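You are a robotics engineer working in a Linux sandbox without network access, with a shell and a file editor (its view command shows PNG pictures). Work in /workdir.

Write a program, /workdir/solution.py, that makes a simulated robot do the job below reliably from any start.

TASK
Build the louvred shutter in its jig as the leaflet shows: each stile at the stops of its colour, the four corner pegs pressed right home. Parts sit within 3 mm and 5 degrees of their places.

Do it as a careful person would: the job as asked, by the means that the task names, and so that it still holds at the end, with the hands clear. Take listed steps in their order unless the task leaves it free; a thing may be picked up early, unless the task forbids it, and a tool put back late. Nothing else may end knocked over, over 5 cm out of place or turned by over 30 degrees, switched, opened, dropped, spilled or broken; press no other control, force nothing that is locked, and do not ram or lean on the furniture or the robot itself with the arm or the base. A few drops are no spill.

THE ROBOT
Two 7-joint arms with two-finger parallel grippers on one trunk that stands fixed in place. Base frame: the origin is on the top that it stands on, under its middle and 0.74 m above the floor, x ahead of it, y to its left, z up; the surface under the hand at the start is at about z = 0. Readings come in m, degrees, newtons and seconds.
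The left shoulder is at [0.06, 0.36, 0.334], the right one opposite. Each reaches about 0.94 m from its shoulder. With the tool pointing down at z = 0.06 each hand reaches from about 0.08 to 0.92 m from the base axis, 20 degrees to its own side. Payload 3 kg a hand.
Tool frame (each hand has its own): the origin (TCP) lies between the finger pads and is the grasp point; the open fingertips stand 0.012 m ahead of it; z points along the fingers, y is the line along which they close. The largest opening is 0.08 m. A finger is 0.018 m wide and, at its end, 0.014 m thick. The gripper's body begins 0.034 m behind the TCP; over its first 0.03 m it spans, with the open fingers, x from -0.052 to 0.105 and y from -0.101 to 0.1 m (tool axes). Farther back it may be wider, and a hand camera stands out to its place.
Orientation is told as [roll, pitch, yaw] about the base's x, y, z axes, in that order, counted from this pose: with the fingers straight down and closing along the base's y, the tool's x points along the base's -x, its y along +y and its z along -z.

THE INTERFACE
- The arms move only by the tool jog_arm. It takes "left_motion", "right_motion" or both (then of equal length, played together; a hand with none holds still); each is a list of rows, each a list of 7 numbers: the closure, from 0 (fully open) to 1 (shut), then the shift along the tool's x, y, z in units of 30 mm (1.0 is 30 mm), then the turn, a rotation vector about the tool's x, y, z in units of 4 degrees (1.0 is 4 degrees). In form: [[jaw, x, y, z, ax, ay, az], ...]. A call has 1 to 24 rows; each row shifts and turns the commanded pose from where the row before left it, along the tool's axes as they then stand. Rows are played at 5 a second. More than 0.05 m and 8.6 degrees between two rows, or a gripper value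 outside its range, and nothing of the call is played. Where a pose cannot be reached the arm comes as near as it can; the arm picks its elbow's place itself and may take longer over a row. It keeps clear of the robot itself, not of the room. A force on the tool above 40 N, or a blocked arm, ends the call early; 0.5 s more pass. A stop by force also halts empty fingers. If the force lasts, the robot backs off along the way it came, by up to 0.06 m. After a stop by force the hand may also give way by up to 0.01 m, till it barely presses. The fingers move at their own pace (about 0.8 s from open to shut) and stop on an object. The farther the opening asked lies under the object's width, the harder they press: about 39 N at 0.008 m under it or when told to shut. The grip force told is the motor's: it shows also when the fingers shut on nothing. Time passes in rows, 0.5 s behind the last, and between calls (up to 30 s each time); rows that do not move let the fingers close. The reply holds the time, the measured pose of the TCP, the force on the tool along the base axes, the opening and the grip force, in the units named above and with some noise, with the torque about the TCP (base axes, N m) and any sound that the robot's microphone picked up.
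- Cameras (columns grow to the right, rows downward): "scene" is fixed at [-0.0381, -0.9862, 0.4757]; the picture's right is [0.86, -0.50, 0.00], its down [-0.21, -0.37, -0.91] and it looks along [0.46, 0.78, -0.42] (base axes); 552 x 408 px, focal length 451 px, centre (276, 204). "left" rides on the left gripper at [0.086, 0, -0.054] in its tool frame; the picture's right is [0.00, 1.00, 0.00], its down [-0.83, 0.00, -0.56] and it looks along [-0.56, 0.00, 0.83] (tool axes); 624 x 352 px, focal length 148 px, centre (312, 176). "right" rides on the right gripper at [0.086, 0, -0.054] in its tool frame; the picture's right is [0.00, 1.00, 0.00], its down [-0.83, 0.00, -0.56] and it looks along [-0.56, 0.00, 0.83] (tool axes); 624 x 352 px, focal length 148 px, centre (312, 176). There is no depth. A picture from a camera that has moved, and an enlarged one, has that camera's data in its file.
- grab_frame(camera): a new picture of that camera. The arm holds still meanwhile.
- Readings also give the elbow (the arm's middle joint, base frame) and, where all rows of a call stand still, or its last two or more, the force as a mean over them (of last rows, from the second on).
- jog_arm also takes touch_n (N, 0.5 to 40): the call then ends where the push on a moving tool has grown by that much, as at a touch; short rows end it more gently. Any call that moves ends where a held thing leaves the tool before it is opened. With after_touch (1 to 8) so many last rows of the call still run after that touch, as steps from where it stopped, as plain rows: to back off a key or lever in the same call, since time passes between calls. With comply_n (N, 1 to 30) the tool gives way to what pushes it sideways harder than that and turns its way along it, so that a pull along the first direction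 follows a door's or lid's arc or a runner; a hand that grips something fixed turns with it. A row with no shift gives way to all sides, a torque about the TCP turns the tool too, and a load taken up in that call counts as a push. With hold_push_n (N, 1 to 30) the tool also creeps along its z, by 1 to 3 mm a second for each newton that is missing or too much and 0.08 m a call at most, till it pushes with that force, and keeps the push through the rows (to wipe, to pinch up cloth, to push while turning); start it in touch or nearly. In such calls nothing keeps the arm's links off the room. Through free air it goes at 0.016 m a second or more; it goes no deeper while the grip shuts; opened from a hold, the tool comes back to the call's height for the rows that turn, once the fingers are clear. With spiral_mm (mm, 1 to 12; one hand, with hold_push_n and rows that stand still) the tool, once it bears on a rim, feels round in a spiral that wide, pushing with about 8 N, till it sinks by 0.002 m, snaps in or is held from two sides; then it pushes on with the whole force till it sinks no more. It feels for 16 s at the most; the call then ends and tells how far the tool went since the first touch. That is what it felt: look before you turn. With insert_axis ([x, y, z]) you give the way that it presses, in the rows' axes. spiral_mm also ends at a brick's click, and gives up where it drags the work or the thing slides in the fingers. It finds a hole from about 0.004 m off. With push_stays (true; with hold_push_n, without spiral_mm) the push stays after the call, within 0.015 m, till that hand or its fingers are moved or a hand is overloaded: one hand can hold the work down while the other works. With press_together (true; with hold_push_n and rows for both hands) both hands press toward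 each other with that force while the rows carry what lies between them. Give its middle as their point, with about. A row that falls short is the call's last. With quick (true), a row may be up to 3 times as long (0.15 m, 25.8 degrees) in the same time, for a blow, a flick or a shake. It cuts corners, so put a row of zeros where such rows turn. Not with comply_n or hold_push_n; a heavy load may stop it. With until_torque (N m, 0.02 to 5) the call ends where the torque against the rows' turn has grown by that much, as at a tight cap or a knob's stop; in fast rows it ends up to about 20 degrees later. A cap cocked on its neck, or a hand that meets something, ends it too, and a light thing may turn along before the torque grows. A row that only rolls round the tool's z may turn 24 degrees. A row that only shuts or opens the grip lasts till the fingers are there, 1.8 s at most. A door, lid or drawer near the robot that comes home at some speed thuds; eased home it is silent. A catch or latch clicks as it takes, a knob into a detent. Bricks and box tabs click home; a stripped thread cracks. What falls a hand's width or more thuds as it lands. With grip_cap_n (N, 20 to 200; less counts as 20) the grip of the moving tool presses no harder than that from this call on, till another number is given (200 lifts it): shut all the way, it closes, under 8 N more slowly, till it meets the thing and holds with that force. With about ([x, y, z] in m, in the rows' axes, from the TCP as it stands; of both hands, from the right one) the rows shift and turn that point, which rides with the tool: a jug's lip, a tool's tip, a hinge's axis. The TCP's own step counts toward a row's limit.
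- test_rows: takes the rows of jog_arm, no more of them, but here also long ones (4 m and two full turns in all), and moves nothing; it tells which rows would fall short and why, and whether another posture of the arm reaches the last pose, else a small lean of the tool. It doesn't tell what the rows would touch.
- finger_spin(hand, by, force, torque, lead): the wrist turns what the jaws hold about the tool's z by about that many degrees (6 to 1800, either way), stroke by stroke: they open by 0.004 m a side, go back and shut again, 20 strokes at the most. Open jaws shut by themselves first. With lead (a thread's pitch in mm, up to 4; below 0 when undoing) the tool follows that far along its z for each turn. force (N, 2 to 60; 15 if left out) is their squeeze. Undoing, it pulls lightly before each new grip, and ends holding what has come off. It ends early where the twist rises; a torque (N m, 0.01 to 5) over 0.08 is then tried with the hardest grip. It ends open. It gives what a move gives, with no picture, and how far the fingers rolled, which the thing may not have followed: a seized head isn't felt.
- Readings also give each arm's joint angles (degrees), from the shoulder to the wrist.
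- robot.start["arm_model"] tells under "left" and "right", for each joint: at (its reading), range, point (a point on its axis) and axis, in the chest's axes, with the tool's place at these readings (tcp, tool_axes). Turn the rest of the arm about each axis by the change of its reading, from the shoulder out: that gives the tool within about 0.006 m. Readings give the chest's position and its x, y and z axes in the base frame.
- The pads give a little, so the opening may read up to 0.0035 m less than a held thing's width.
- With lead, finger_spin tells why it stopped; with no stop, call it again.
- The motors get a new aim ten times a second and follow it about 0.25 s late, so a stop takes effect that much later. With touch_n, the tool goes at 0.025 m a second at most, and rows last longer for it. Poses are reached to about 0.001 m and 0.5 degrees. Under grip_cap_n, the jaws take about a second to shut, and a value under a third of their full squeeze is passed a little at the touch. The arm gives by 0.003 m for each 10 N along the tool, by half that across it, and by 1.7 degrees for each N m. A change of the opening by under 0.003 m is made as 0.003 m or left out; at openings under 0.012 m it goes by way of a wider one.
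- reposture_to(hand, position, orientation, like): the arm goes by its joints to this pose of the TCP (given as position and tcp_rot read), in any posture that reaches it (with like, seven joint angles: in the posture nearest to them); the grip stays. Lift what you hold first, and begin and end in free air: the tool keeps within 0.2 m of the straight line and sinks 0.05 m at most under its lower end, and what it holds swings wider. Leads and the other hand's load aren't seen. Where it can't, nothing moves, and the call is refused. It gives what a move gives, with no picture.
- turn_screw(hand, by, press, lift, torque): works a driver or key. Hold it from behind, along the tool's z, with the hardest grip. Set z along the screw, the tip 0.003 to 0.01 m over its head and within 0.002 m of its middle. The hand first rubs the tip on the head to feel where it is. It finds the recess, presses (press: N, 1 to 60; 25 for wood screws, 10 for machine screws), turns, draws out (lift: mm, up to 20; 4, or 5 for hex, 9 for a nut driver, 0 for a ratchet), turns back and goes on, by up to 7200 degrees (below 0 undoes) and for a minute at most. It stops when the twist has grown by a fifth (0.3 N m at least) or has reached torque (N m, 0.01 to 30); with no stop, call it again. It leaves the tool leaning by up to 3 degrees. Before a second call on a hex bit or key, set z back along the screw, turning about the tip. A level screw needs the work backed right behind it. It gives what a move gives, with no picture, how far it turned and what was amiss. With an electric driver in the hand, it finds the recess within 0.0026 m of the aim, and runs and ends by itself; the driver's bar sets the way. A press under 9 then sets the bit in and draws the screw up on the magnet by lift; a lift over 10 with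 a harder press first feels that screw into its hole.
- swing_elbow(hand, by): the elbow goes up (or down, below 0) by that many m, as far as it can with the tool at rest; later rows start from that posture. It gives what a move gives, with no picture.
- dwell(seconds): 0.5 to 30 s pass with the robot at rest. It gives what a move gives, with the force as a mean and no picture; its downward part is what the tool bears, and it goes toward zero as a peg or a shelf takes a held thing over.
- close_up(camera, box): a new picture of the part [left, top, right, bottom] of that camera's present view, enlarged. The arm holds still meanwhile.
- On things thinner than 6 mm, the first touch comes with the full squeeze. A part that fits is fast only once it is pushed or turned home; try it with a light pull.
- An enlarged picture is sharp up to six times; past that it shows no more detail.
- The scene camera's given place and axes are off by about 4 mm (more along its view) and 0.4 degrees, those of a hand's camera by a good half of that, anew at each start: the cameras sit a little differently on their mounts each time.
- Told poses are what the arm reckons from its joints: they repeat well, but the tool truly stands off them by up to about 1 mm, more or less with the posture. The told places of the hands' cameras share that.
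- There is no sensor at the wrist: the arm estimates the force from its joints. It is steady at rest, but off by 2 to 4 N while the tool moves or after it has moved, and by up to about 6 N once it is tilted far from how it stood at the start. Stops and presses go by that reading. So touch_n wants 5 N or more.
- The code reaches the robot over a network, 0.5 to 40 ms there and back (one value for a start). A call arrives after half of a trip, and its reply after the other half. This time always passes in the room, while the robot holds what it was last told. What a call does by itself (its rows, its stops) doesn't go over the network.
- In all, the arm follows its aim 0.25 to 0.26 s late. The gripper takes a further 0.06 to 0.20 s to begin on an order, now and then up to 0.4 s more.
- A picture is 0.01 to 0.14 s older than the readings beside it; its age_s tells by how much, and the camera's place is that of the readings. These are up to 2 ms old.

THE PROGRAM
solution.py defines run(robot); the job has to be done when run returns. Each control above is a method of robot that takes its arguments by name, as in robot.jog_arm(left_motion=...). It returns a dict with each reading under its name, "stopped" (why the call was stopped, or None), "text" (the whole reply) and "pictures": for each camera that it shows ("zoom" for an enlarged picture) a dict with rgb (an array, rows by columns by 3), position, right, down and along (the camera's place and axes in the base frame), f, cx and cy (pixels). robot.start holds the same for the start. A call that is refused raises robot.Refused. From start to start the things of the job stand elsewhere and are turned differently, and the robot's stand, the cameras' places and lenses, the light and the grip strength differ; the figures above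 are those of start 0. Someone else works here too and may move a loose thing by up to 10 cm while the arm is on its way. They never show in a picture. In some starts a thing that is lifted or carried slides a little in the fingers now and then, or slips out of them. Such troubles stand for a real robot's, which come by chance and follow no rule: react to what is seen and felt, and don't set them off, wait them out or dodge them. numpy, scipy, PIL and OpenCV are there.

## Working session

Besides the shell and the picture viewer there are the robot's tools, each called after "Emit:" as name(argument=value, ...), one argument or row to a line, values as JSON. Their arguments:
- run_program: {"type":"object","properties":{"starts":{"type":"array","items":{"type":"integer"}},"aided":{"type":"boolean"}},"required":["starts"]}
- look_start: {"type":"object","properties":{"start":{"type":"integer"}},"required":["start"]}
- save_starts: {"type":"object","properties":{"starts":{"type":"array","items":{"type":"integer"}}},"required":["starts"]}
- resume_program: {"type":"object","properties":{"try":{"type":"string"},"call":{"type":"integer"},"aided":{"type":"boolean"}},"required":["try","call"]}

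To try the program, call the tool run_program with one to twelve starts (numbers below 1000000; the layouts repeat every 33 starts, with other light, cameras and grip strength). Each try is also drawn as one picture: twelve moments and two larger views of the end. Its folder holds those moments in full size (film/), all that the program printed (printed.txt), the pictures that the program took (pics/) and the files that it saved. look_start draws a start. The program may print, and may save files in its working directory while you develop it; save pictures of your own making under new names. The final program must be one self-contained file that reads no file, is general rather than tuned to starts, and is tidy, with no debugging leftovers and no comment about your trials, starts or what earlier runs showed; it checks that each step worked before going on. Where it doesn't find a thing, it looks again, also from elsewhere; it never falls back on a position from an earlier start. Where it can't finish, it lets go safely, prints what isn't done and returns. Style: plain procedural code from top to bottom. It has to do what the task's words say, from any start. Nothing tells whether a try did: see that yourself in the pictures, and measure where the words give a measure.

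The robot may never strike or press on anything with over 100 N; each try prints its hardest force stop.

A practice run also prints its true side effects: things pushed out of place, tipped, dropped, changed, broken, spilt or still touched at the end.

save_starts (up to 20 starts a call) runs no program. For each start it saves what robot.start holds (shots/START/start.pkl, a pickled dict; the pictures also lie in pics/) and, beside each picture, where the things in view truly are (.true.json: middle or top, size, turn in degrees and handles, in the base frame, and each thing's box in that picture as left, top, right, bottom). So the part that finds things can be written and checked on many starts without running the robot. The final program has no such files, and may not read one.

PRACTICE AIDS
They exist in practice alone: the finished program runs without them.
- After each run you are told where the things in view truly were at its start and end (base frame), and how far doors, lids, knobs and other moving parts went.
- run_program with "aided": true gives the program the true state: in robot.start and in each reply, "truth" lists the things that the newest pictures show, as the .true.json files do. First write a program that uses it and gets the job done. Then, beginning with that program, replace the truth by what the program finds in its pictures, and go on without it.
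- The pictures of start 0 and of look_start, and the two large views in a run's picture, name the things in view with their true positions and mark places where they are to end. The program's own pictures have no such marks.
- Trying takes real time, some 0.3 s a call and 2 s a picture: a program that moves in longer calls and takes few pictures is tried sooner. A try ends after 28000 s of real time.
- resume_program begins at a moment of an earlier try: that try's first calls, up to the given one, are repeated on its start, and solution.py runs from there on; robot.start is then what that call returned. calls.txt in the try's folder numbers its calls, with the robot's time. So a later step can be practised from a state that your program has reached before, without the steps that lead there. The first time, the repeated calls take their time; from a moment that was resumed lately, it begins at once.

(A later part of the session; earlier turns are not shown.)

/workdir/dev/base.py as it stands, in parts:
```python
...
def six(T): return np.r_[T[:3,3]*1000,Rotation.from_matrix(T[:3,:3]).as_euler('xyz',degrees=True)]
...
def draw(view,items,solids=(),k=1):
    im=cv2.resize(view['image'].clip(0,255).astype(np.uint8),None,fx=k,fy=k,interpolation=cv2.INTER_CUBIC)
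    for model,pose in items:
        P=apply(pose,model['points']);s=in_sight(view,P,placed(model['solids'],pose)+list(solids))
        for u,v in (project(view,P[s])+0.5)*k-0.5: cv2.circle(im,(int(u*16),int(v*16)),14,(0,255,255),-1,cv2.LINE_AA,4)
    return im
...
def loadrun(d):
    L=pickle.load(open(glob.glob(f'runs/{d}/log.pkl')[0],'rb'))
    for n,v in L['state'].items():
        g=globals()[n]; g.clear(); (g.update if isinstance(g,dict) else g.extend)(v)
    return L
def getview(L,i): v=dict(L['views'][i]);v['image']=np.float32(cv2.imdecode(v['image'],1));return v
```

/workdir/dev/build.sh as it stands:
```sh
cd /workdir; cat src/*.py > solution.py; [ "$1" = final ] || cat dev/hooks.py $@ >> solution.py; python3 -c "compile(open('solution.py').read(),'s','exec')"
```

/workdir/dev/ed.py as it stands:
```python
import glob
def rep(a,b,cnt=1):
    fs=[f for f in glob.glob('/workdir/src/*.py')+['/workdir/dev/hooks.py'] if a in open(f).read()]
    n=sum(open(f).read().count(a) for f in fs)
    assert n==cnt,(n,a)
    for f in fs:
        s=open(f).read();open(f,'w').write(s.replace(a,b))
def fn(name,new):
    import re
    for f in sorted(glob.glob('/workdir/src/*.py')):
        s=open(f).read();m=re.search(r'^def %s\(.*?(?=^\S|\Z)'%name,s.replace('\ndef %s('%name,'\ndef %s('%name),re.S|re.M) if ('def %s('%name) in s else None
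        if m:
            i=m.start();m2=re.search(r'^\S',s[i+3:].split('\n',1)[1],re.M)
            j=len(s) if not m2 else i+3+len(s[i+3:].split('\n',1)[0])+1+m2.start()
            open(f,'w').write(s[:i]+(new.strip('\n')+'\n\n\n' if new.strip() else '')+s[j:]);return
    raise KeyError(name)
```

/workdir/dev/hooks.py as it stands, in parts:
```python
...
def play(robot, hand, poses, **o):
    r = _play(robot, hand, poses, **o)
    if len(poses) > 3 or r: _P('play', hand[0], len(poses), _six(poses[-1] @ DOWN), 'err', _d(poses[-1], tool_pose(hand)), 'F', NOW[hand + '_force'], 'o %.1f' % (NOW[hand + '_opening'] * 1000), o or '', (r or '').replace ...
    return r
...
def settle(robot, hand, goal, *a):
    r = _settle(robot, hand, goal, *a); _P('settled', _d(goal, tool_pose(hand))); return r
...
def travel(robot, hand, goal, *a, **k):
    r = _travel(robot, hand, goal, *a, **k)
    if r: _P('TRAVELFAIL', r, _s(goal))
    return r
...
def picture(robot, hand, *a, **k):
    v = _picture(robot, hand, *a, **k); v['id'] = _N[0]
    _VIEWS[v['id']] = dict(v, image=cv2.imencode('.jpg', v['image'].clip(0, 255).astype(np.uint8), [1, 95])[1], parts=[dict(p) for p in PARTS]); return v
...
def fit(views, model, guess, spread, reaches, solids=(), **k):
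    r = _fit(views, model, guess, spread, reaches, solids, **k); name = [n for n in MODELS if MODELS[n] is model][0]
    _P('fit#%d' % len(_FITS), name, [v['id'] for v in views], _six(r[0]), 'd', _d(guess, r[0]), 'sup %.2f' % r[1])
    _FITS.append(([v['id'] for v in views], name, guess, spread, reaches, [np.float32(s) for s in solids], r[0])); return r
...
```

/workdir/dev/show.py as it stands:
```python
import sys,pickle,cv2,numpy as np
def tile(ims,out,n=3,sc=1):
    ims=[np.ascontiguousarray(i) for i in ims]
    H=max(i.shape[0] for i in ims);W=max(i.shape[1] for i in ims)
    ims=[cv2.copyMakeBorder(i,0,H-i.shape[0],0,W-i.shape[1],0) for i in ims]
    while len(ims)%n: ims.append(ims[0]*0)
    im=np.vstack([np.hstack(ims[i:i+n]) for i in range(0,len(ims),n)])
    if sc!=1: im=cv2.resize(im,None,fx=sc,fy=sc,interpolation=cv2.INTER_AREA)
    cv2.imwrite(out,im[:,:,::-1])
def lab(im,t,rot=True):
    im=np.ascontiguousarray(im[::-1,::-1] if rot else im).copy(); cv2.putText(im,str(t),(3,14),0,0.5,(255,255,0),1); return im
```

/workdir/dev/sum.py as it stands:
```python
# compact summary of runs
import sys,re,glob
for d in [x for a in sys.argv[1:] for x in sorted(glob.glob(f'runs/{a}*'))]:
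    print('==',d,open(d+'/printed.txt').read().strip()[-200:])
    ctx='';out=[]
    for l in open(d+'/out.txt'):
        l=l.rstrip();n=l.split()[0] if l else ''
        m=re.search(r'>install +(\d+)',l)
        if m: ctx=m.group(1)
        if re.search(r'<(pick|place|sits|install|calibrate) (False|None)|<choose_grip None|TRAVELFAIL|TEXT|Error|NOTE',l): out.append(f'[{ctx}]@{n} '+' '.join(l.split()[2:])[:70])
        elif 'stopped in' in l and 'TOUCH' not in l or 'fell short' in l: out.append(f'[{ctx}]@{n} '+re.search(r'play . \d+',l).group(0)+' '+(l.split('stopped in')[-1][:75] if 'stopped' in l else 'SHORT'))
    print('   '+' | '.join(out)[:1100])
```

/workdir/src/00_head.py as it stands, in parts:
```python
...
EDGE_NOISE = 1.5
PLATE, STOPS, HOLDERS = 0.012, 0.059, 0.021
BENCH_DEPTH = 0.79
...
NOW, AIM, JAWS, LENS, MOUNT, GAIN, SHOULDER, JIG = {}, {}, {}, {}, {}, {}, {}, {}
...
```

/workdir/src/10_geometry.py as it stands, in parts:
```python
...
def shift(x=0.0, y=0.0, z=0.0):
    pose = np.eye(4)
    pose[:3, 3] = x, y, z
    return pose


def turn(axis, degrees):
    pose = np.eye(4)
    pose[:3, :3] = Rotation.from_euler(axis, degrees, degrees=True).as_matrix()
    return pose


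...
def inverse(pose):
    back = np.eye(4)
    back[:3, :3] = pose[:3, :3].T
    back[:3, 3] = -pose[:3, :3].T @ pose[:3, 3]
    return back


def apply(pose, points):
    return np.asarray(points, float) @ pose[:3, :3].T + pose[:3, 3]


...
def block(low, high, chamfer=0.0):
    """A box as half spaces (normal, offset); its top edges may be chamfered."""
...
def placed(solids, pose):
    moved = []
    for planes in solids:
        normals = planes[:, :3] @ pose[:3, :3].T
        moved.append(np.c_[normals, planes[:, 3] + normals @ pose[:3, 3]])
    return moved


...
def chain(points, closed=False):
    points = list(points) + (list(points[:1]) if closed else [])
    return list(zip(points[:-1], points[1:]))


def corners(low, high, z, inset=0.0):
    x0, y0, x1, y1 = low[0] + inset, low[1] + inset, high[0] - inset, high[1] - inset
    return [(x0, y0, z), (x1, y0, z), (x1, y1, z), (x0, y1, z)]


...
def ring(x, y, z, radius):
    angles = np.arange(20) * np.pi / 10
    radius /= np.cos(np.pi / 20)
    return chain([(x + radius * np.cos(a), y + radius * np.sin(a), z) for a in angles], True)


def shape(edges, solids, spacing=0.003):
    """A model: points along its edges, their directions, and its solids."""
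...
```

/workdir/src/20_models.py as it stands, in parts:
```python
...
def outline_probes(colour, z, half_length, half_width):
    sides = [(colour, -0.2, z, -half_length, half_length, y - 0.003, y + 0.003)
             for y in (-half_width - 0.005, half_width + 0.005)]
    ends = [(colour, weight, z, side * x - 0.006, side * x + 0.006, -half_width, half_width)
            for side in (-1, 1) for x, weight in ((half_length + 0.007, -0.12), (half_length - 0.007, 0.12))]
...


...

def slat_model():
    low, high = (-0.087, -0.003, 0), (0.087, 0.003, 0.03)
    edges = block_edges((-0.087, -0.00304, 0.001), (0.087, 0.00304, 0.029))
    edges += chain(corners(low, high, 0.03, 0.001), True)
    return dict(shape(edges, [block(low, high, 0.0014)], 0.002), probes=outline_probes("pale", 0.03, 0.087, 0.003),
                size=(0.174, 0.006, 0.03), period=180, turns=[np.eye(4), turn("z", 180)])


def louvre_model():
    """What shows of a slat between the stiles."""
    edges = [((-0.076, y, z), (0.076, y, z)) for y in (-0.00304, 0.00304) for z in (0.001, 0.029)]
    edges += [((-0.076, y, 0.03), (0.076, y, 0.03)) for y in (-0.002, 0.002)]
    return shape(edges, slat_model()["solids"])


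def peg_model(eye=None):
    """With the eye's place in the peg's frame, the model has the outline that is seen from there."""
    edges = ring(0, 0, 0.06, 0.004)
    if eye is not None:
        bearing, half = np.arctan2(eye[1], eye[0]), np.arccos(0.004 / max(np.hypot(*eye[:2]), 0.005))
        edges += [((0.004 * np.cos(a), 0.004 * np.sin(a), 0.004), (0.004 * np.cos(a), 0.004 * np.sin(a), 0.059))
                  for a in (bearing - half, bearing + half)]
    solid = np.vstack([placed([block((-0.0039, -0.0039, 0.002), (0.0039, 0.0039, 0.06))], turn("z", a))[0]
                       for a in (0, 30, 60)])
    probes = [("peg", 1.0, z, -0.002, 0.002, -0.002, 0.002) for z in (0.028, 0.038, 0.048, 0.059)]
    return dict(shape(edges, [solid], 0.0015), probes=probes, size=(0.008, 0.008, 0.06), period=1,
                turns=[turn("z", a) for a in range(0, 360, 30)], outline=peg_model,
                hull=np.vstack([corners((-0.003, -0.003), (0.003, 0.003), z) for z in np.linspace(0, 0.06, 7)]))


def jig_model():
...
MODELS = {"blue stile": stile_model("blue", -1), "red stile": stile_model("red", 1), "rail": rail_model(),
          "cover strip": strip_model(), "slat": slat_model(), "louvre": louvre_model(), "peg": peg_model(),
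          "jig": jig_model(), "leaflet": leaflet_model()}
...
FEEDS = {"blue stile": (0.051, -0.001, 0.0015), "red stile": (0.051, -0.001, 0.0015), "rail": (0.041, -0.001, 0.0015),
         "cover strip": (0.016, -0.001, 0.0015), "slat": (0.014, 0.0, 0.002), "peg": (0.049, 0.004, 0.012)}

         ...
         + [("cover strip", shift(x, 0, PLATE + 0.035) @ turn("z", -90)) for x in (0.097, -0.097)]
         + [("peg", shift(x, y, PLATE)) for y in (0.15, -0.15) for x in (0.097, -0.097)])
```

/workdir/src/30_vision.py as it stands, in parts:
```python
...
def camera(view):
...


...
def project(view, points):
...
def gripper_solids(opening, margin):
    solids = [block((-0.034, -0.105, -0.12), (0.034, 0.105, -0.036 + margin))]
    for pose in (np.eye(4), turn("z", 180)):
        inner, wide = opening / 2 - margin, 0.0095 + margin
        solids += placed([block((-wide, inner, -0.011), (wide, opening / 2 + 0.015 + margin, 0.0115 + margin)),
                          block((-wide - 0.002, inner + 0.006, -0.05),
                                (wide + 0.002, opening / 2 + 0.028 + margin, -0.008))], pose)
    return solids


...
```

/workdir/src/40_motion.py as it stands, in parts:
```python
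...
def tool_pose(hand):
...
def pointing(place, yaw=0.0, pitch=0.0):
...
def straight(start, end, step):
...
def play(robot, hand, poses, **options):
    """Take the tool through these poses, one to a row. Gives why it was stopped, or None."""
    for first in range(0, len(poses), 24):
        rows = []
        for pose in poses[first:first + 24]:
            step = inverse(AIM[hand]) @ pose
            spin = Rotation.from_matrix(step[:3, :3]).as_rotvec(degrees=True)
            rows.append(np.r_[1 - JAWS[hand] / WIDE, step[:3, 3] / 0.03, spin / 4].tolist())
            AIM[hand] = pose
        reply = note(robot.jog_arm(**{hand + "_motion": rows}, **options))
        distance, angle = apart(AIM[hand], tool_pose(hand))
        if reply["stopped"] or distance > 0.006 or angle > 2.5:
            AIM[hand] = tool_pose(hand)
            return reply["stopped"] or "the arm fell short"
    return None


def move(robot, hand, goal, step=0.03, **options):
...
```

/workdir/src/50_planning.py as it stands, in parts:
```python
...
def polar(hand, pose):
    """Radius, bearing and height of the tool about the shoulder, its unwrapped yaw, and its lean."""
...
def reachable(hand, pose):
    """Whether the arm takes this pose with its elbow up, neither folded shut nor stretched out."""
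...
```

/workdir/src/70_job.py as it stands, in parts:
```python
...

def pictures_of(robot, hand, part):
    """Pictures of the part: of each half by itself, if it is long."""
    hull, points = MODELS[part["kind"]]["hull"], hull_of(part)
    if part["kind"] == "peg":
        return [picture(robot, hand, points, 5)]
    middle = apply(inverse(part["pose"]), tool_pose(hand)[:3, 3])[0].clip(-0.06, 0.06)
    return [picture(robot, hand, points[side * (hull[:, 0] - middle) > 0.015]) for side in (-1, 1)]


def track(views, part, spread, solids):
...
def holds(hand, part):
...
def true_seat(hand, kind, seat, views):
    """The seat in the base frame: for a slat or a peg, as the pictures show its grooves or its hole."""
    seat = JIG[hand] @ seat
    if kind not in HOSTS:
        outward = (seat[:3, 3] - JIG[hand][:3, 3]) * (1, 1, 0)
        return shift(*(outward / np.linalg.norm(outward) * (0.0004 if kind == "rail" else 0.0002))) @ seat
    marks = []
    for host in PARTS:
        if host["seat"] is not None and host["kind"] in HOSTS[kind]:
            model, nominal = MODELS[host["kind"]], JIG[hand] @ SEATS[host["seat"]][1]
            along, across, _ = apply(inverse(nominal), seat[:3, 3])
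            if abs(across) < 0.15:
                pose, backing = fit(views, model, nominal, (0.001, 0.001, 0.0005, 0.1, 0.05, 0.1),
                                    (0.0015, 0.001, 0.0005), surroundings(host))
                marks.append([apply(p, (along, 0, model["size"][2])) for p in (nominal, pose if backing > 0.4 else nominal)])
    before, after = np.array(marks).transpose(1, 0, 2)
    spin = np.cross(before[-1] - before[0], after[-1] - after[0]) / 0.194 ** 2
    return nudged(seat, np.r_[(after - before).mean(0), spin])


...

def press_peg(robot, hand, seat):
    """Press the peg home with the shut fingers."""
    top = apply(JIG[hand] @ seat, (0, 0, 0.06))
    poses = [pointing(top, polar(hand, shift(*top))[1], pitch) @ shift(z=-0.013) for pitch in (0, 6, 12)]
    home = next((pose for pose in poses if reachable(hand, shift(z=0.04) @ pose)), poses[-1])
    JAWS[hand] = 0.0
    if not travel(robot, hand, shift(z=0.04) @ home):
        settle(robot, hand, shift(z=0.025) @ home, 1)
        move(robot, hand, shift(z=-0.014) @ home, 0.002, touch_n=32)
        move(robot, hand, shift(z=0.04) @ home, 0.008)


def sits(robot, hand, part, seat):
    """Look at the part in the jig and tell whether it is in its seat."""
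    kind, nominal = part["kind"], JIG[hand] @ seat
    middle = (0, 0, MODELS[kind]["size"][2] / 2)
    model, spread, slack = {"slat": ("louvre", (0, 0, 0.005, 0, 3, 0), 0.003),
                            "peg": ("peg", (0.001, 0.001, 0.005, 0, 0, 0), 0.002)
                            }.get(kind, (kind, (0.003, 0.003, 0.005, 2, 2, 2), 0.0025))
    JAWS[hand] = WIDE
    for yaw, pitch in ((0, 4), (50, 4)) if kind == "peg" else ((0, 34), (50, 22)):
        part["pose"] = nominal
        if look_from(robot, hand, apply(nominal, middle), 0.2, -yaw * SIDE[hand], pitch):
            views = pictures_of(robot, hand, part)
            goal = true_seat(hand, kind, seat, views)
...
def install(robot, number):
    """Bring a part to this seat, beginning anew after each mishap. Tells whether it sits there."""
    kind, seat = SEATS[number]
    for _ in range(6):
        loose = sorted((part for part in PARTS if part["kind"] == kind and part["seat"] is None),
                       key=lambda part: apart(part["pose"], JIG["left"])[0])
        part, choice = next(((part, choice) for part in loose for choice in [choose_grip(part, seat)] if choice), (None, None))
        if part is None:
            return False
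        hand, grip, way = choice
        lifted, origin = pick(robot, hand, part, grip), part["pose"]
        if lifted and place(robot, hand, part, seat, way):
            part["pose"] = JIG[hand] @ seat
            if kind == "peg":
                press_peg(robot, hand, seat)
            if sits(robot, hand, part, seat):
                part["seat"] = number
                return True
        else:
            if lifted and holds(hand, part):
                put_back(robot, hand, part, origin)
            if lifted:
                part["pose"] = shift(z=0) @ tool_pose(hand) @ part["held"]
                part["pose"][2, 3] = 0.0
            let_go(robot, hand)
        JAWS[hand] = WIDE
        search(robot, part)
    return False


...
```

View /workdir/v/a.png

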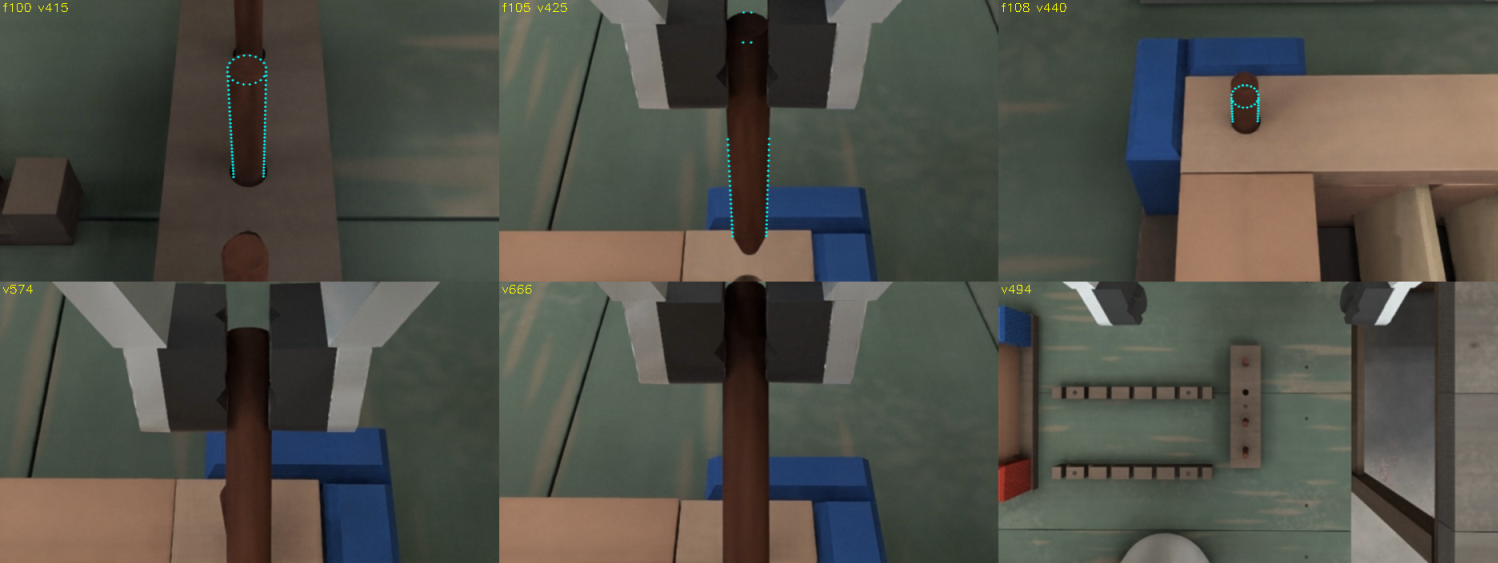

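```bash
cd /workdir && python3 - <<'E'
exec(open('dev/ed.py').read())
fn('peg_model','''
def peg_model(eye=None):
    """With the eye's place in the peg's frame, the model has the outline that is seen from there."""
    edges = ring(0, 0, 0.06, 0.0037) + ring(0, 0, 0, 0.002)[::2]
    if eye is not None:
        bearing, half = np.arctan2(eye[1], eye[0]), np.arccos(0.004 / max(np.hypot(*eye[:2]), 0.005))
        for a in (bearing - half, bearing + half):
            edges += chain([(r * np.cos(a), r * np.sin(a), z) for r, z in ((0.002, 0), (0.004, 0.006), (0.004, 0.059))])
    sides = np.array([(1, 0, 0, 0.0037), (0.949, 0, -0.316, 0.0018), (0, 0, 1, 0.06), (0, 0, -1, 0)])
    solid = np.vstack([placed([sides], turn("z", a))[0] for a in range(0, 360, 30)])
    probes = [("peg", 1.0, z, -0.002, 0.002, -0.002, 0.002) for z in (0.028, 0.038, 0.048, 0.059)]
    return dict(shape(edges, [solid], 0.0015), probes=probes, size=(0.008, 0.008, 0.06), period=1,
                turns=[turn("z", a) for a in range(0, 360, 30)], outline=peg_model,
                hull=np.vstack([corners((-0.003, -0.003), (0.003, 0.003), z) for z in np.linspace(0, 0.06, 7)]))
''')
rep("inner, wide = opening / 2 - margin, 0.0095 + margin","inner, wide = opening / 2 - 0.0005, 0.0095 + margin")
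rep("0.012, 0.059, 0.021","0.012, 0.059, 0.025")
rep('''("peg", shift(x, y, PLATE))''','''("peg", shift(x, y, PLATE + 0.003))''')
E
cat > dev/t3.py <<'E'
exec(open('dev/base.py').read())
L=loadrun('011_start0');ims=[]
for f in (100,105,108):
    ids,name,guess,spread,reaches,solids,T=L['fits'][f];v=getview(L,ids[0])
    if f==108: guess=shift(z=.006)@guess
    T,s=fit([v],MODELS['peg'],guess,spread,reaches,solids);print(six(T),s)
    m=peg_model(apply(inverse(T),camera(v)[:3,3]));im=draw(v,[(m,T)],solids,3)
    for z in ((0.058,0.004) if f==105 else (0.058,)):
        c=(project(v,apply(T,[(0,0,z)]))[0]*3).astype(int);ims.append(lab(im[max(0,c[1]-140):c[1]+140,c[0]-140:c[0]+140],f))
tile(ims,'v/a.png',4)
E
python3 dev/t3.py
```

```text
[ 351.58 -484.72    3.96    0.09    0.05    0.  ] 0.55
[432.31 181.88  75.46   0.02   0.47  90.  ] 0.6470588235294118
[431.92 181.62  18.64   0.1   -0.04   0.1 ] 0.7
```

View /workdir/v/a.png

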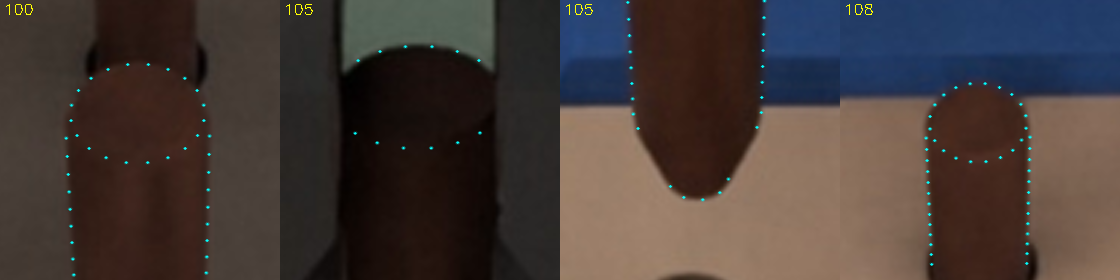

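```bash
cd /workdir && python3 - <<'E'
exec(open('dev/ed.py').read())
fn('peg_model','''
def peg_model(eye=(0.1, 0, 0.1)):
    """Its edges are the outline that is seen from the eye, a place in the peg's frame."""
    bearing, half = np.arctan2(eye[1], eye[0]), np.arccos(0.004 / max(np.hypot(*eye[:2]), 0.005))
    toward = np.array([np.cos(bearing), np.sin(bearing), 0])
    edges = [edge for z, radius in ((0.06, 0.0039), (0, 0.002)) for edge in ring(0, 0, z, radius)
             if np.mean(edge, 0) @ toward * np.sign(eye[2] - z) < 0.2 * radius]
    edges += [[(0.004 * np.cos(a), 0.004 * np.sin(a), z) for z in (0.007, 0.059)] for a in (bearing - half, bearing + half)]
    sides = np.array([(1, 0, 0, 0.0037), (0.949, 0, -0.316, 0.0018), (0, 0, 1, 0.06), (0, 0, -1, 0)])
    solid = np.vstack([placed([sides], turn("z", a))[0] for a in range(0, 360, 30)])
    probes = [("peg", 1.0, z, -0.002, 0.002, -0.002, 0.002) for z in (0.028, 0.038, 0.048, 0.059)]
    return dict(shape(edges, [solid], 0.0015), probes=probes, size=(0.008, 0.008, 0.06), period=1,
                turns=[turn("z", a) for a in range(0, 360, 30)], outline=peg_model,
                hull=np.vstack([corners((-0.003, -0.003), (0.003, 0.003), z) for z in np.linspace(0, 0.06, 7)]))
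''')
fn('slat_model','''
def slat_edges(half_length):
    lines = [(y, z) for y in (-0.00304, 0.00304) for z in (0.001, 0.029)] + [(-0.002, 0.03), (0.002, 0.03)]
    return [((-half_length, y, z), (half_length, y, z)) for y, z in lines]


def slat_model():
    edges = slat_edges(0.085)
    for x in (-0.087, 0.087):
        edges += chain([(x, y, 0.0285) for y in np.linspace(-0.002, 0.002, 13)])
        edges += [((x, y, 0.002), (x, y, 0.028)) for y in (-0.003, 0.003)]
    return dict(shape(edges, [block((-0.087, -0.003, 0), (0.087, 0.003, 0.03), 0.0015)], 0.002),
                probes=outline_probes("pale", 0.03, 0.087, 0.003),
                size=(0.174, 0.006, 0.03), period=180, turns=[np.eye(4), turn("z", 180)])
''')
fn('louvre_model','')
rep('"louvre": louvre_model()','"louvre": shape(slat_edges(0.076), slat_model()["solids"])')
rep('''        if reply["stopped"] or distance > 0.006 or angle > 2.5:''','''        if reply["stopped"] or distance > 0.005 + 0.0006 * np.linalg.norm(NOW[hand + "_force"]) or angle > 3:''')
fn('pictures_of','''
def pictures_of(robot, hand, part):
    """Pictures of the part and a margin round it: of each half by itself, if it is long."""
    hull = np.vstack([MODELS[part["kind"]]["hull"] + (x, 0, 0) for x in (-0.014, 0.014)])
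    if part["kind"] == "peg":
        return [picture(robot, hand, apply(part["pose"], np.vstack([hull, hull[:, (1, 0, 2)]])), 5)]
    middle = apply(inverse(part["pose"]), tool_pose(hand)[:3, 3])[0].clip(-0.06, 0.06)
    return [picture(robot, hand, apply(part["pose"], hull[side * (hull[:, 0] - middle) > 0.015])) for side in (-1, 1)]
''')
fn('lower','''
def feel_round(robot, hand, part, pressed):
    """Rub the lightly pressed part to all sides. Gives the sideways shift that frees it from what it met."""
    def feel(*places):
        play(robot, hand, [pressed @ shift(*place) @ inverse(part["held"]) for place in places for _ in range(2)])
        return (inverse(pressed) @ tool_pose(hand) @ part["held"])[:3, 3]

    free = np.zeros(3)
    for axis, stroke in enumerate(0.002 * np.eye(3)[:2]):
        high, low = feel(free + stroke, free - stroke, free + stroke)[axis], feel(free - stroke)[axis]
        free[axis] = np.median([0, low + 0.0005, high - 0.0005]) if high - low > 0.001 else (low + high) / 2
    feel(free)
    return shift(*free)


def lower(robot, hand, part, goal, depth, enough):
    """Feed the part along the goal's z, feeling round where it catches. Tells whether it came within enough."""
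    shorts = [1.0, 1.0]
    for _ in range(7):
        move(robot, hand, goal @ shift(z=depth) @ inverse(part["held"]), 0.003, touch_n=8)
        shorts.append((inverse(goal) @ tool_pose(hand) @ part["held"])[2, 3])
        if shorts[-1] < enough or shorts[-1] > shorts[-3] - 0.001 or not holds(hand, part):
            break
        goal = goal @ feel_round(robot, hand, part, goal @ shift(z=shorts[-1] - 0.0015))
    return shorts[-1] < enough and holds(hand, part)
''')
fn('press_peg','''
def press_peg(robot, hand, seat):
    """Press the peg with the shut fingers, firmly and straight. Tells whether it sank to its full depth."""
    top = apply(JIG[hand] @ seat, (0, 0, 0.06))
    poses = [pointing(top, polar(hand, shift(*top))[1], pitch) @ shift(z=-0.012) for pitch in (0, 6, 12)]
    home = next((pose for pose in poses if reachable(hand, shift(z=0.04) @ pose)), poses[-1])
    JAWS[hand] = 0.0
    if travel(robot, hand, shift(z=0.04) @ home):
        return False
    settle(robot, hand, shift(z=0.025) @ home, 1)
    idle = np.array(NOW[hand + "_force"])
    if move(robot, hand, shift(z=-0.005) @ home, 0.002, touch_n=8):
        for _ in range(12):
            push = NOW[hand + "_force"] - idle
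            height = tool_pose(hand)[2, 3] - home[2, 3]
            if push[2] > (27 if height < 0.0015 else 34) or height < -0.003:
                break
            step = np.r_[0.00007 * push[:2], -np.clip((31 - push[2]) * 0.0003, 0.001, 0.005)]
            if play(robot, hand, [shift(*(step * share)) @ AIM[hand] for share in (0.5, 1, 1, 1)]):
                break
    height = tool_pose(hand)[2, 3] - home[2, 3]
    move(robot, hand, shift(z=0.04) @ home, 0.008)
    return -0.003 < height < 0.0018
''')
rep('''            if kind == "peg":
                press_peg(robot, hand, seat)
            if sits(robot, hand, part, seat):
                part["seat"] = number
                return True
''','''            if kind == "peg":
                press_peg(robot, hand, seat)
            if sits(robot, hand, part, seat):
                part["seat"] = number
                return True
            return False
''')
rep('''"peg": (0.049, 0.004, 0.012)''','''"peg": (0.046, 0.003, 0.009)''')
rep("(0.0004 if kind == \"rail\" else 0.0002)","0.0003")
E
sed -i 's/pick|place|sits|install|calibrate/pick|place|sits|install|calibrate|press_peg/' dev/sum.py; sh dev/build.sh
```

```text
(no output)
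```

Emit:
run_program(
  starts=[0,2,3,4],
)

```text
start 0: the program ran to its end; ended at 839 s after 517 calls; force stops 0; side effects: none; picture: runs/013_start0/film.png
truly, at the start (base frame, m): front shutter stile middle [0.34, 0.339, 0.018], turned 2.0 degrees; cover strip middle [0.372, 0.414, 0.005], turned -3.0 degrees; shutter rail middle [0.575, -0.397, 0.023], turned 51.0 degrees; back shutter stile middle [0.318, 0.262, 0.018], turned 0.0 degrees; cover strip middle [0.403, 0.502, 0.005], turned 5.0 degrees; shutter rail middle [0.251, -0.56, 0.023], turned 94.0 degrees; louvre slat middle [0.29, -0.213, 0.023], turned -90.0 degrees; louvre slat middle [0.29, -0.247, 0.023], turned -90.0 degrees; louvre slat middle [0.29, -0.281, 0.023], turned -90.0 degrees; louvre slat middle [0.29, -0.315, 0.023], turned -90.0 degrees; louvre slat middle [0.29, -0.349, 0.023], turned -90.0 degrees; louvre slat middle [0.29, -0.383, 0.023], turned -90.0 degrees; louvre slat middle [0.29, -0.417, 0.023], turned -90.0 degrees; corner peg middle [0.267, -0.485, 0.034], turned -90.0 degrees; corner peg middle [0.309, -0.485, 0.034], turned -90.0 degrees; corner peg middle [0.351, -0.485, 0.034], turned -90.0 degrees
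truly, at the end (base frame, m): front shutter stile middle [0.238, 0.03, 0.03], turned -90.0 degrees; cover strip middle [0.432, 0.03, 0.052], turned -90.0 degrees; shutter rail middle [0.335, 0.18, 0.035], turned -90.0 degrees; back shutter stile middle [0.432, 0.03, 0.03], turned -90.0 degrees; cover strip middle [0.238, 0.03, 0.052], turned -90.0 degrees; shutter rail middle [0.335, -0.12, 0.035], turned 90.0 degrees; louvre slat middle [0.335, 0.132, 0.032], turned -90.0 degrees; louvre slat middle [0.334, 0.1, 0.032], turned -90.0 degrees; louvre slat middle [0.334, 0.068, 0.032], turned -90.0 degrees; louvre slat middle [0.335, 0.036, 0.032], turned -90.0 degrees; louvre slat middle [0.335, 0.004, 0.032], turned -90.0 degrees; louvre slat middle [0.334, -0.028, 0.032], turned -90.0 degrees; louvre slat middle [0.335, -0.06, 0.032], turned -90.0 degrees; corner peg middle [0.267, -0.485, 0.034], turned -90.0 degrees; corner peg middle [0.432, 0.18, 0.045], turned -31.0 degrees; corner peg middle [0.432, -0.12, 0.044], turned -32.0 degrees
failed 15 peg

start 2: the program ran to its end; ended at 914 s after 578 calls; force stops 0; side effects: none; picture: runs/013_start2/film.png
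truly, at the start (base frame, m): front shutter stile middle [0.387, 0.352, 0.018], turned -3.0 degrees; cover strip middle [0.368, 0.427, 0.005], turned 1.0 degrees; shutter rail middle [0.449, -0.308, 0.023], turned -7.0 degrees; back shutter stile middle [0.333, 0.281, 0.018], turned 3.0 degrees; cover strip middle [0.482, 0.565, 0.005], turned -171.0 degrees; shutter rail middle [0.571, -0.347, 0.023], turned -18.0 degrees; louvre slat middle [0.29, -0.213, 0.023], turned -90.0 degrees; louvre slat middle [0.29, -0.247, 0.023], turned -90.0 degrees; louvre slat middle [0.29, -0.281, 0.023], turned -90.0 degrees; louvre slat middle [0.29, -0.315, 0.023], turned -90.0 degrees; louvre slat middle [0.29, -0.349, 0.023], turned -90.0 degrees; louvre slat middle [0.29, -0.383, 0.023], turned -90.0 degrees; louvre slat middle [0.29, -0.417, 0.023], turned -90.0 degrees; corner peg middle [0.267, -0.485, 0.034], turned -90.0 degrees; corner peg middle [0.309, -0.485, 0.034], turned -90.0 degrees; corner peg middle [0.351, -0.485, 0.034], turned -90.0 degrees
truly, at the end (base frame, m): front shutter stile middle [0.238, 0.03, 0.03], turned -90.0 degrees; cover strip middle [0.432, 0.03, 0.052], turned -90.0 degrees; shutter rail middle [0.335, 0.18, 0.035], turned 90.0 degrees; back shutter stile middle [0.432, 0.03, 0.03], turned -90.0 degrees; cover strip middle [0.239, 0.03, 0.052], turned 90.0 degrees; shutter rail middle [0.335, -0.12, 0.035], turned -90.0 degrees; louvre slat middle [0.335, 0.132, 0.032], turned -90.0 degrees; louvre slat middle [0.335, 0.1, 0.032], turned -90.0 degrees; louvre slat middle [0.336, 0.068, 0.032], turned -90.0 degrees; louvre slat middle [0.334, 0.036, 0.032], turned -90.0 degrees; louvre slat middle [0.335, 0.004, 0.032], turned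 -90.0 degrees; louvre slat middle [0.336, -0.028, 0.032], turned -90.0 degrees; louvre slat middle [0.334, -0.06, 0.032], turned -90.0 degrees; corner peg middle [0.239, -0.12, 0.045], turned 2.0 degrees; corner peg middle [0.238, 0.18, 0.045], turned 1.0 degrees; corner peg middle [0.432, -0.12, 0.044], turned -29.0 degrees
failed 16 peg

start 3: the program ran to its end; ended at 1007 s after 642 calls; force stops 1, the hardest at 51 N; side effects: none; picture: runs/013_start3/film.png
truly, at the start (base frame, m): front shutter stile middle [0.386, 0.335, 0.018], turned 1.0 degrees; cover strip middle [0.303, 0.393, 0.005], turned 0.0 degrees; shutter rail middle [0.422, -0.335, 0.023], turned 175.0 degrees; back shutter stile middle [0.314, 0.25, 0.018], turned 0.0 degrees; cover strip middle [0.498, 0.49, 0.005], turned 177.0 degrees; shutter rail middle [0.567, -0.333, 0.023], turned 40.0 degrees; louvre slat middle [0.29, -0.213, 0.023], turned -90.0 degrees; louvre slat middle [0.29, -0.247, 0.023], turned -90.0 degrees; louvre slat middle [0.29, -0.281, 0.023], turned -90.0 degrees; louvre slat middle [0.29, -0.315, 0.023], turned -90.0 degrees; louvre slat middle [0.29, -0.349, 0.023], turned -90.0 degrees; louvre slat middle [0.29, -0.383, 0.023], turned -90.0 degrees; louvre slat middle [0.29, -0.417, 0.023], turned -90.0 degrees; corner peg middle [0.267, -0.485, 0.034], turned -90.0 degrees; corner peg middle [0.309, -0.485, 0.034], turned -90.0 degrees; corner peg middle [0.351, -0.485, 0.034], turned -90.0 degrees
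truly, at the end (base frame, m): front shutter stile middle [0.238, 0.03, 0.03], turned -90.0 degrees; cover strip middle [0.432, 0.03, 0.052], turned -90.0 degrees; shutter rail middle [0.335, 0.18, 0.035], turned -90.0 degrees; back shutter stile middle [0.432, 0.03, 0.03], turned -90.0 degrees; cover strip middle [0.238, 0.03, 0.052], turned 90.0 degrees; shutter rail middle [0.335, -0.12, 0.035], turned 90.0 degrees; louvre slat middle [0.335, 0.132, 0.032], turned -90.0 degrees; louvre slat middle [0.335, 0.1, 0.032], turned -90.0 degrees; louvre slat middle [0.334, 0.068, 0.032], turned -90.0 degrees; louvre slat middle [0.334, 0.036, 0.032], turned -90.0 degrees; louvre slat middle [0.335, 0.004, 0.032], turned -90.0 degrees; louvre slat middle [0.335, -0.028, 0.032], turned -90.0 degrees; louvre slat middle [0.335, -0.06, 0.032], turned -90.0 degrees; corner peg middle [0.238, -0.12, 0.045], turned 0.0 degrees; corner peg middle [0.432, -0.12, 0.045], turned -30.0 degrees; shutter leaflet middle [0.654, 0.05, 0.133], turned -90.0 degrees
failed 16 peg

start 4: the program ran to its end; ended at 886 s after 530 calls; force stops 0; side effects: none; picture: runs/013_start4/film.png
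truly, at the start (base frame, m): front shutter stile middle [0.314, 0.344, 0.018], turned 2.0 degrees; cover strip middle [0.339, 0.406, 0.005], turned 1.0 degrees; shutter rail middle [0.448, -0.335, 0.023], turned -2.0 degrees; back shutter stile middle [0.276, 0.262, 0.018], turned -2.0 degrees; cover strip middle [0.414, 0.49, 0.005], turned -173.0 degrees; shutter rail middle [0.351, -0.571, 0.023], turned 112.0 degrees; louvre slat middle [0.29, -0.213, 0.023], turned -90.0 degrees; louvre slat middle [0.29, -0.247, 0.023], turned -90.0 degrees; louvre slat middle [0.29, -0.281, 0.023], turned -90.0 degrees; louvre slat middle [0.29, -0.315, 0.023], turned -90.0 degrees; louvre slat middle [0.29, -0.349, 0.023], turned -90.0 degrees; louvre slat middle [0.29, -0.383, 0.023], turned -90.0 degrees; louvre slat middle [0.29, -0.417, 0.023], turned -90.0 degrees; corner peg middle [0.267, -0.485, 0.034], turned -90.0 degrees; corner peg middle [0.309, -0.485, 0.034], turned -90.0 degrees; corner peg middle [0.351, -0.485, 0.034], turned -90.0 degrees
truly, at the end (base frame, m): front shutter stile middle [0.238, 0.03, 0.03], turned -90.0 degrees; cover strip middle [0.432, 0.03, 0.052], turned -90.0 degrees; shutter rail middle [0.335, 0.18, 0.035], turned 90.0 degrees; back shutter stile middle [0.432, 0.03, 0.03], turned -90.0 degrees; cover strip middle [0.238, 0.03, 0.052], turned 90.0 degrees; shutter rail middle [0.335, -0.12, 0.035], turned 90.0 degrees; louvre slat middle [0.336, 0.132, 0.032], turned 90.0 degrees; louvre slat middle [0.335, 0.1, 0.032], turned -90.0 degrees; louvre slat middle [0.335, 0.068, 0.032], turned -90.0 degrees; louvre slat middle [0.334, 0.036, 0.032], turned -90.0 degrees; louvre slat middle [0.335, 0.004, 0.032], turned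 -90.0 degrees; louvre slat middle [0.335, -0.028, 0.032], turned -90.0 degrees; louvre slat middle [0.335, -0.06, 0.032], turned -90.0 degrees; corner peg middle [0.238, -0.119, 0.045], turned -1.0 degrees; corner peg middle [0.238, 0.18, 0.045], turned -1.0 degrees; corner peg middle [0.432, 0.18, 0.045], turned 0.0 degrees
failed 16 peg
```

```bash
cd /workdir; python3 dev/sum.py 013; for s in 0 2 4; do tail -16 runs/013_start$s/out.txt | head -10| cut -c1-170;echo; done; grep -B6 -A2 "passed its limit" runs/013_start3/out.txt | cut -c1-230
```

```text
== runs/013_start0 failed 15 peg
   [6]@235 play r 10  row 10 (right hand): the held thing left the tool | [6]@235 <pick False | [12]@396 <pick False | [13]@452 TEXT heard: snap | [14]@482 TEXT heard: snap | [15]@510 TEXT heard: snap | [15]@516 <sits False | [15]@516 <install False
== runs/013_start2 failed 16 peg
   [2]@179 <pick False | [13]@481 TEXT heard: snap | [14]@514 TEXT heard: snap | [15]@546 TEXT heard: snap | [16]@574 TEXT heard: snap | [16]@577 <sits False | [16]@577 <install False | [16]@578 play r 19 SHORT | [16]@578 TRAVELFAIL the arm fell short [420.0 -520.0 320.0 0.0 15.0 0.0]
== runs/013_start3 failed 16 peg
   [11]@408 <pick False | [13]@549 TEXT heard: snap | [14]@582 TEXT heard: snap | [14]@582 play r 4  row 4 (right hand): the force on the tool passed its limit at 51 N (the re | [15]@611 TEXT heard: snap | [16]@638 TEXT heard: snap | [16]@641 <sits False | [16]@641 <install False | [16]@642 play r 19 SHORT | [16]@642 TRAVELFAIL the arm fell short [420.0 -520.0 320.0 0.0 15.0 0.0]
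== runs/013_start4 failed 16 peg
   [0]@88 <pick False | [13]@435 TEXT heard: snap | [14]@468 TEXT heard: snap | [15]@499 TEXT heard: snap | [16]@527 TEXT heard: snap | [16]@529 <sits False | [16]@529 <install False | [16]@530 play r 19 SHORT | [16]@530 TRAVELFAIL the arm fell short [420.0 -520.0 320.0 0.0 15.0 0.0]
511 828s    play r 4 [433.0 -119.0 76.5 0.1 0.2 32.8] err (1.2 2.0 9.8 0.2 -0.3 -0.0) F [-1.7, 0.2, 27.8] o 0.0   
512 831s    play r 11 [432.1 -119.2 127.5 0.0 0.0 32.9] err (-0.8 0.1 -0.1 -0.0 0.2 -0.1) F [0.0, 0.4, 0.4] o 0.0   
512 831s   <press_peg True
512 831s   >sits  right peg[432.2 -119.1 15.5 0.1 -0.1 0.0] [97.0 -150.0 15.0 0.0 0.0 0.0]
513 833s    play r 9 [412.7 -118.9 157.6 0.0 4.0 0.0] err (-0.6 0.1 0.4 -0.0 -0.0 -0.1) F [-0.1, 1.9, 0.5] o 79.9   
514 833s    fit#121 cover strip [514] [431.8 30.4 47.2 0.0 0.1 -90.0] d (-0.3 -0.4 -0.5 0.0 0.0 -0.0) sup 0.86
514 833s    fit#122 peg [514] [431.8 -120.3 13.1 0.1 -0.1 0.0] d (-0.0 -0.8 -1.9 0.0 -0.0 0.0) sup 0.90
515 836s    play r 11 [419.5 -133.9 157.6 0.0 4.0 50.0] err (-0.9 0.5 0.7 0.1 0.2 -0.2) F [-0.9, 1.1, -0.1] o 79.9   
516 836s    fit#123 cover strip [516] [432.0 30.4 47.2 0.0 0.1 -90.0] d (-0.1 -0.4 -0.5 0.0 0.0 -0.0) sup 0.85
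516 836s    fit#124 peg [516] [432.2 -119.7 12.3 0.1 -0.1 0.0] d (0.1 -0.2 -2.6 0.0 0.0 0.0) sup 0.85

572 904s    play r 19 [239.2 -119.7 82.2 0.0 6.0 53.3] err (0.6 -0.1 10.8 -0.1 0.1 0.1) F [-1.0, -1.4, 1.1] o 0.0 {'touch_n': 8} stopped in row 14 (right hand): TOUCH 
573 906s    play r 4 [239.8 -119.9 88.0 -0.0 6.1 53.4] err (0.1 0.3 4.0 0.2 -0.3 0.0) F [1.3, 0.1, 11.0] o 0.0   
574 906s    TEXT heard: snap
574 907s    play r 4 [240.0 -119.8 83.0 -0.0 6.1 53.4] err (-0.1 0.3 5.3 0.3 -0.3 0.0) F [-0.4, 1.0, 15.3] o 0.0   
575 908s    play r 4 [240.0 -119.8 78.0 -0.0 6.1 53.4] err (0.2 0.5 9.2 0.3 -0.3 0.0) F [-1.9, 0.2, 27.9] o 0.0   
576 910s    play r 4 [240.0 -119.7 76.7 -0.0 6.1 53.4] err (0.3 0.5 10.4 0.3 -0.2 -0.0) F [-3.6, -0.7, 31.6] o 0.0   
577 912s    play r 11 [239.2 -119.7 127.2 0.0 6.0 53.3] err (-0.6 -0.1 0.4 -0.1 0.1 0.1) F [-0.1, -1.8, -0.4] o 0.0   
577 912s   <press_peg True
577 912s   >sits  right peg[238.4 -120.8 15.3 -0.1 0.1 0.2] [-97.0 -150.0 15.0 0.0 0.0 0.0]
577 912s   <sits False

524 874s    settled (-0.0 0.2 0.2 0.0 -0.1 -0.1)
525 877s    play r 19 [238.3 -118.7 82.0 0.0 6.0 53.6] err (0.7 0.3 11.4 0.0 -0.1 -0.1) F [-0.2, 0.6, 2.2] o 0.0 {'touch_n': 8} stopped in row 13 (right hand): TOUCH 
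526 879s    play r 4 [239.0 -118.4 88.4 -0.1 5.9 53.5] err (-0.3 -0.2 4.0 0.1 -0.2 0.0) F [0.6, 1.4, 13.0] o 0.0   
527 879s    TEXT heard: snap
527 880s    play r 4 [239.0 -118.4 83.4 -0.1 5.9 53.5] err (0.8 0.2 4.5 0.1 0.1 -0.1) F [0.9, 1.5, 14.1] o 0.0   
528 882s    play r 4 [239.0 -118.4 78.4 -0.1 5.9 53.5] err (1.1 0.4 8.6 0.1 0.0 -0.1) F [-1.6, 1.5, 27.2] o 0.0   
529 884s    play r 11 [238.3 -118.7 127.0 0.0 6.0 53.6] err (-0.7 -0.3 0.0 -0.2 0.1 -0.1) F [0.2, 2.6, 0.1] o 0.0   
529 884s   <press_peg True
529 884s   >sits  right peg[237.6 -119.7 15.0 0.0 -0.0 -0.1] [-97.0 -150.0 15.0 0.0 0.0 0.0]
529 884s   <sits False

577 884s    play r 6 [237.0 180.0 112.4 0.0 0.0 71.8] err (-0.5 -0.4 0.4 -0.0 -0.1 -0.0) F [1.5, 1.9, 0.8] o 0.0   
578 885s    settled (0.3 0.5 0.4 -0.0 -0.1 -0.0)
579 889s    play r 20 [237.0 180.0 82.4 0.0 0.0 71.8] err (-0.1 0.6 10.3 0.2 0.3 -0.0) F [2.6, 1.9, 0.7] o 0.0 {'touch_n': 8} stopped in row 15 (right hand): TOUCH 
580 890s    play r 4 [237.0 180.6 87.7 0.4 -0.1 71.8] err (0.0 0.6 4.6 0.2 -0.1 0.0) F [2.6, -0.1, 10.3] o 0.0   
581 891s    play r 4 [237.0 180.5 82.7 0.4 -0.1 71.8] err (0.4 0.4 7.8 0.2 -0.1 0.0) F [1.3, -3.5, 17.6] o 0.0   
582 891s    TEXT heard: snap
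582 893s    play r 4 [237.0 180.1 78.4 0.4 -0.1 71.8] err (0.4 1.0 8.4 0.3 -0.1 -0.0) F [1.2, 2.4, 0.0] o 0.0  stopped in row 4 (right hand): the force on the tool passed its limit at 51 N (the reading 
583 895s    play r 10 [237.0 180.0 127.4 0.0 0.0 71.8] err (0.2 0.3 -0.3 -0.2 0.1 -0.0) F [1.8, 1.9, -1.5] o 0.0   
583 895s   <press_peg True
```

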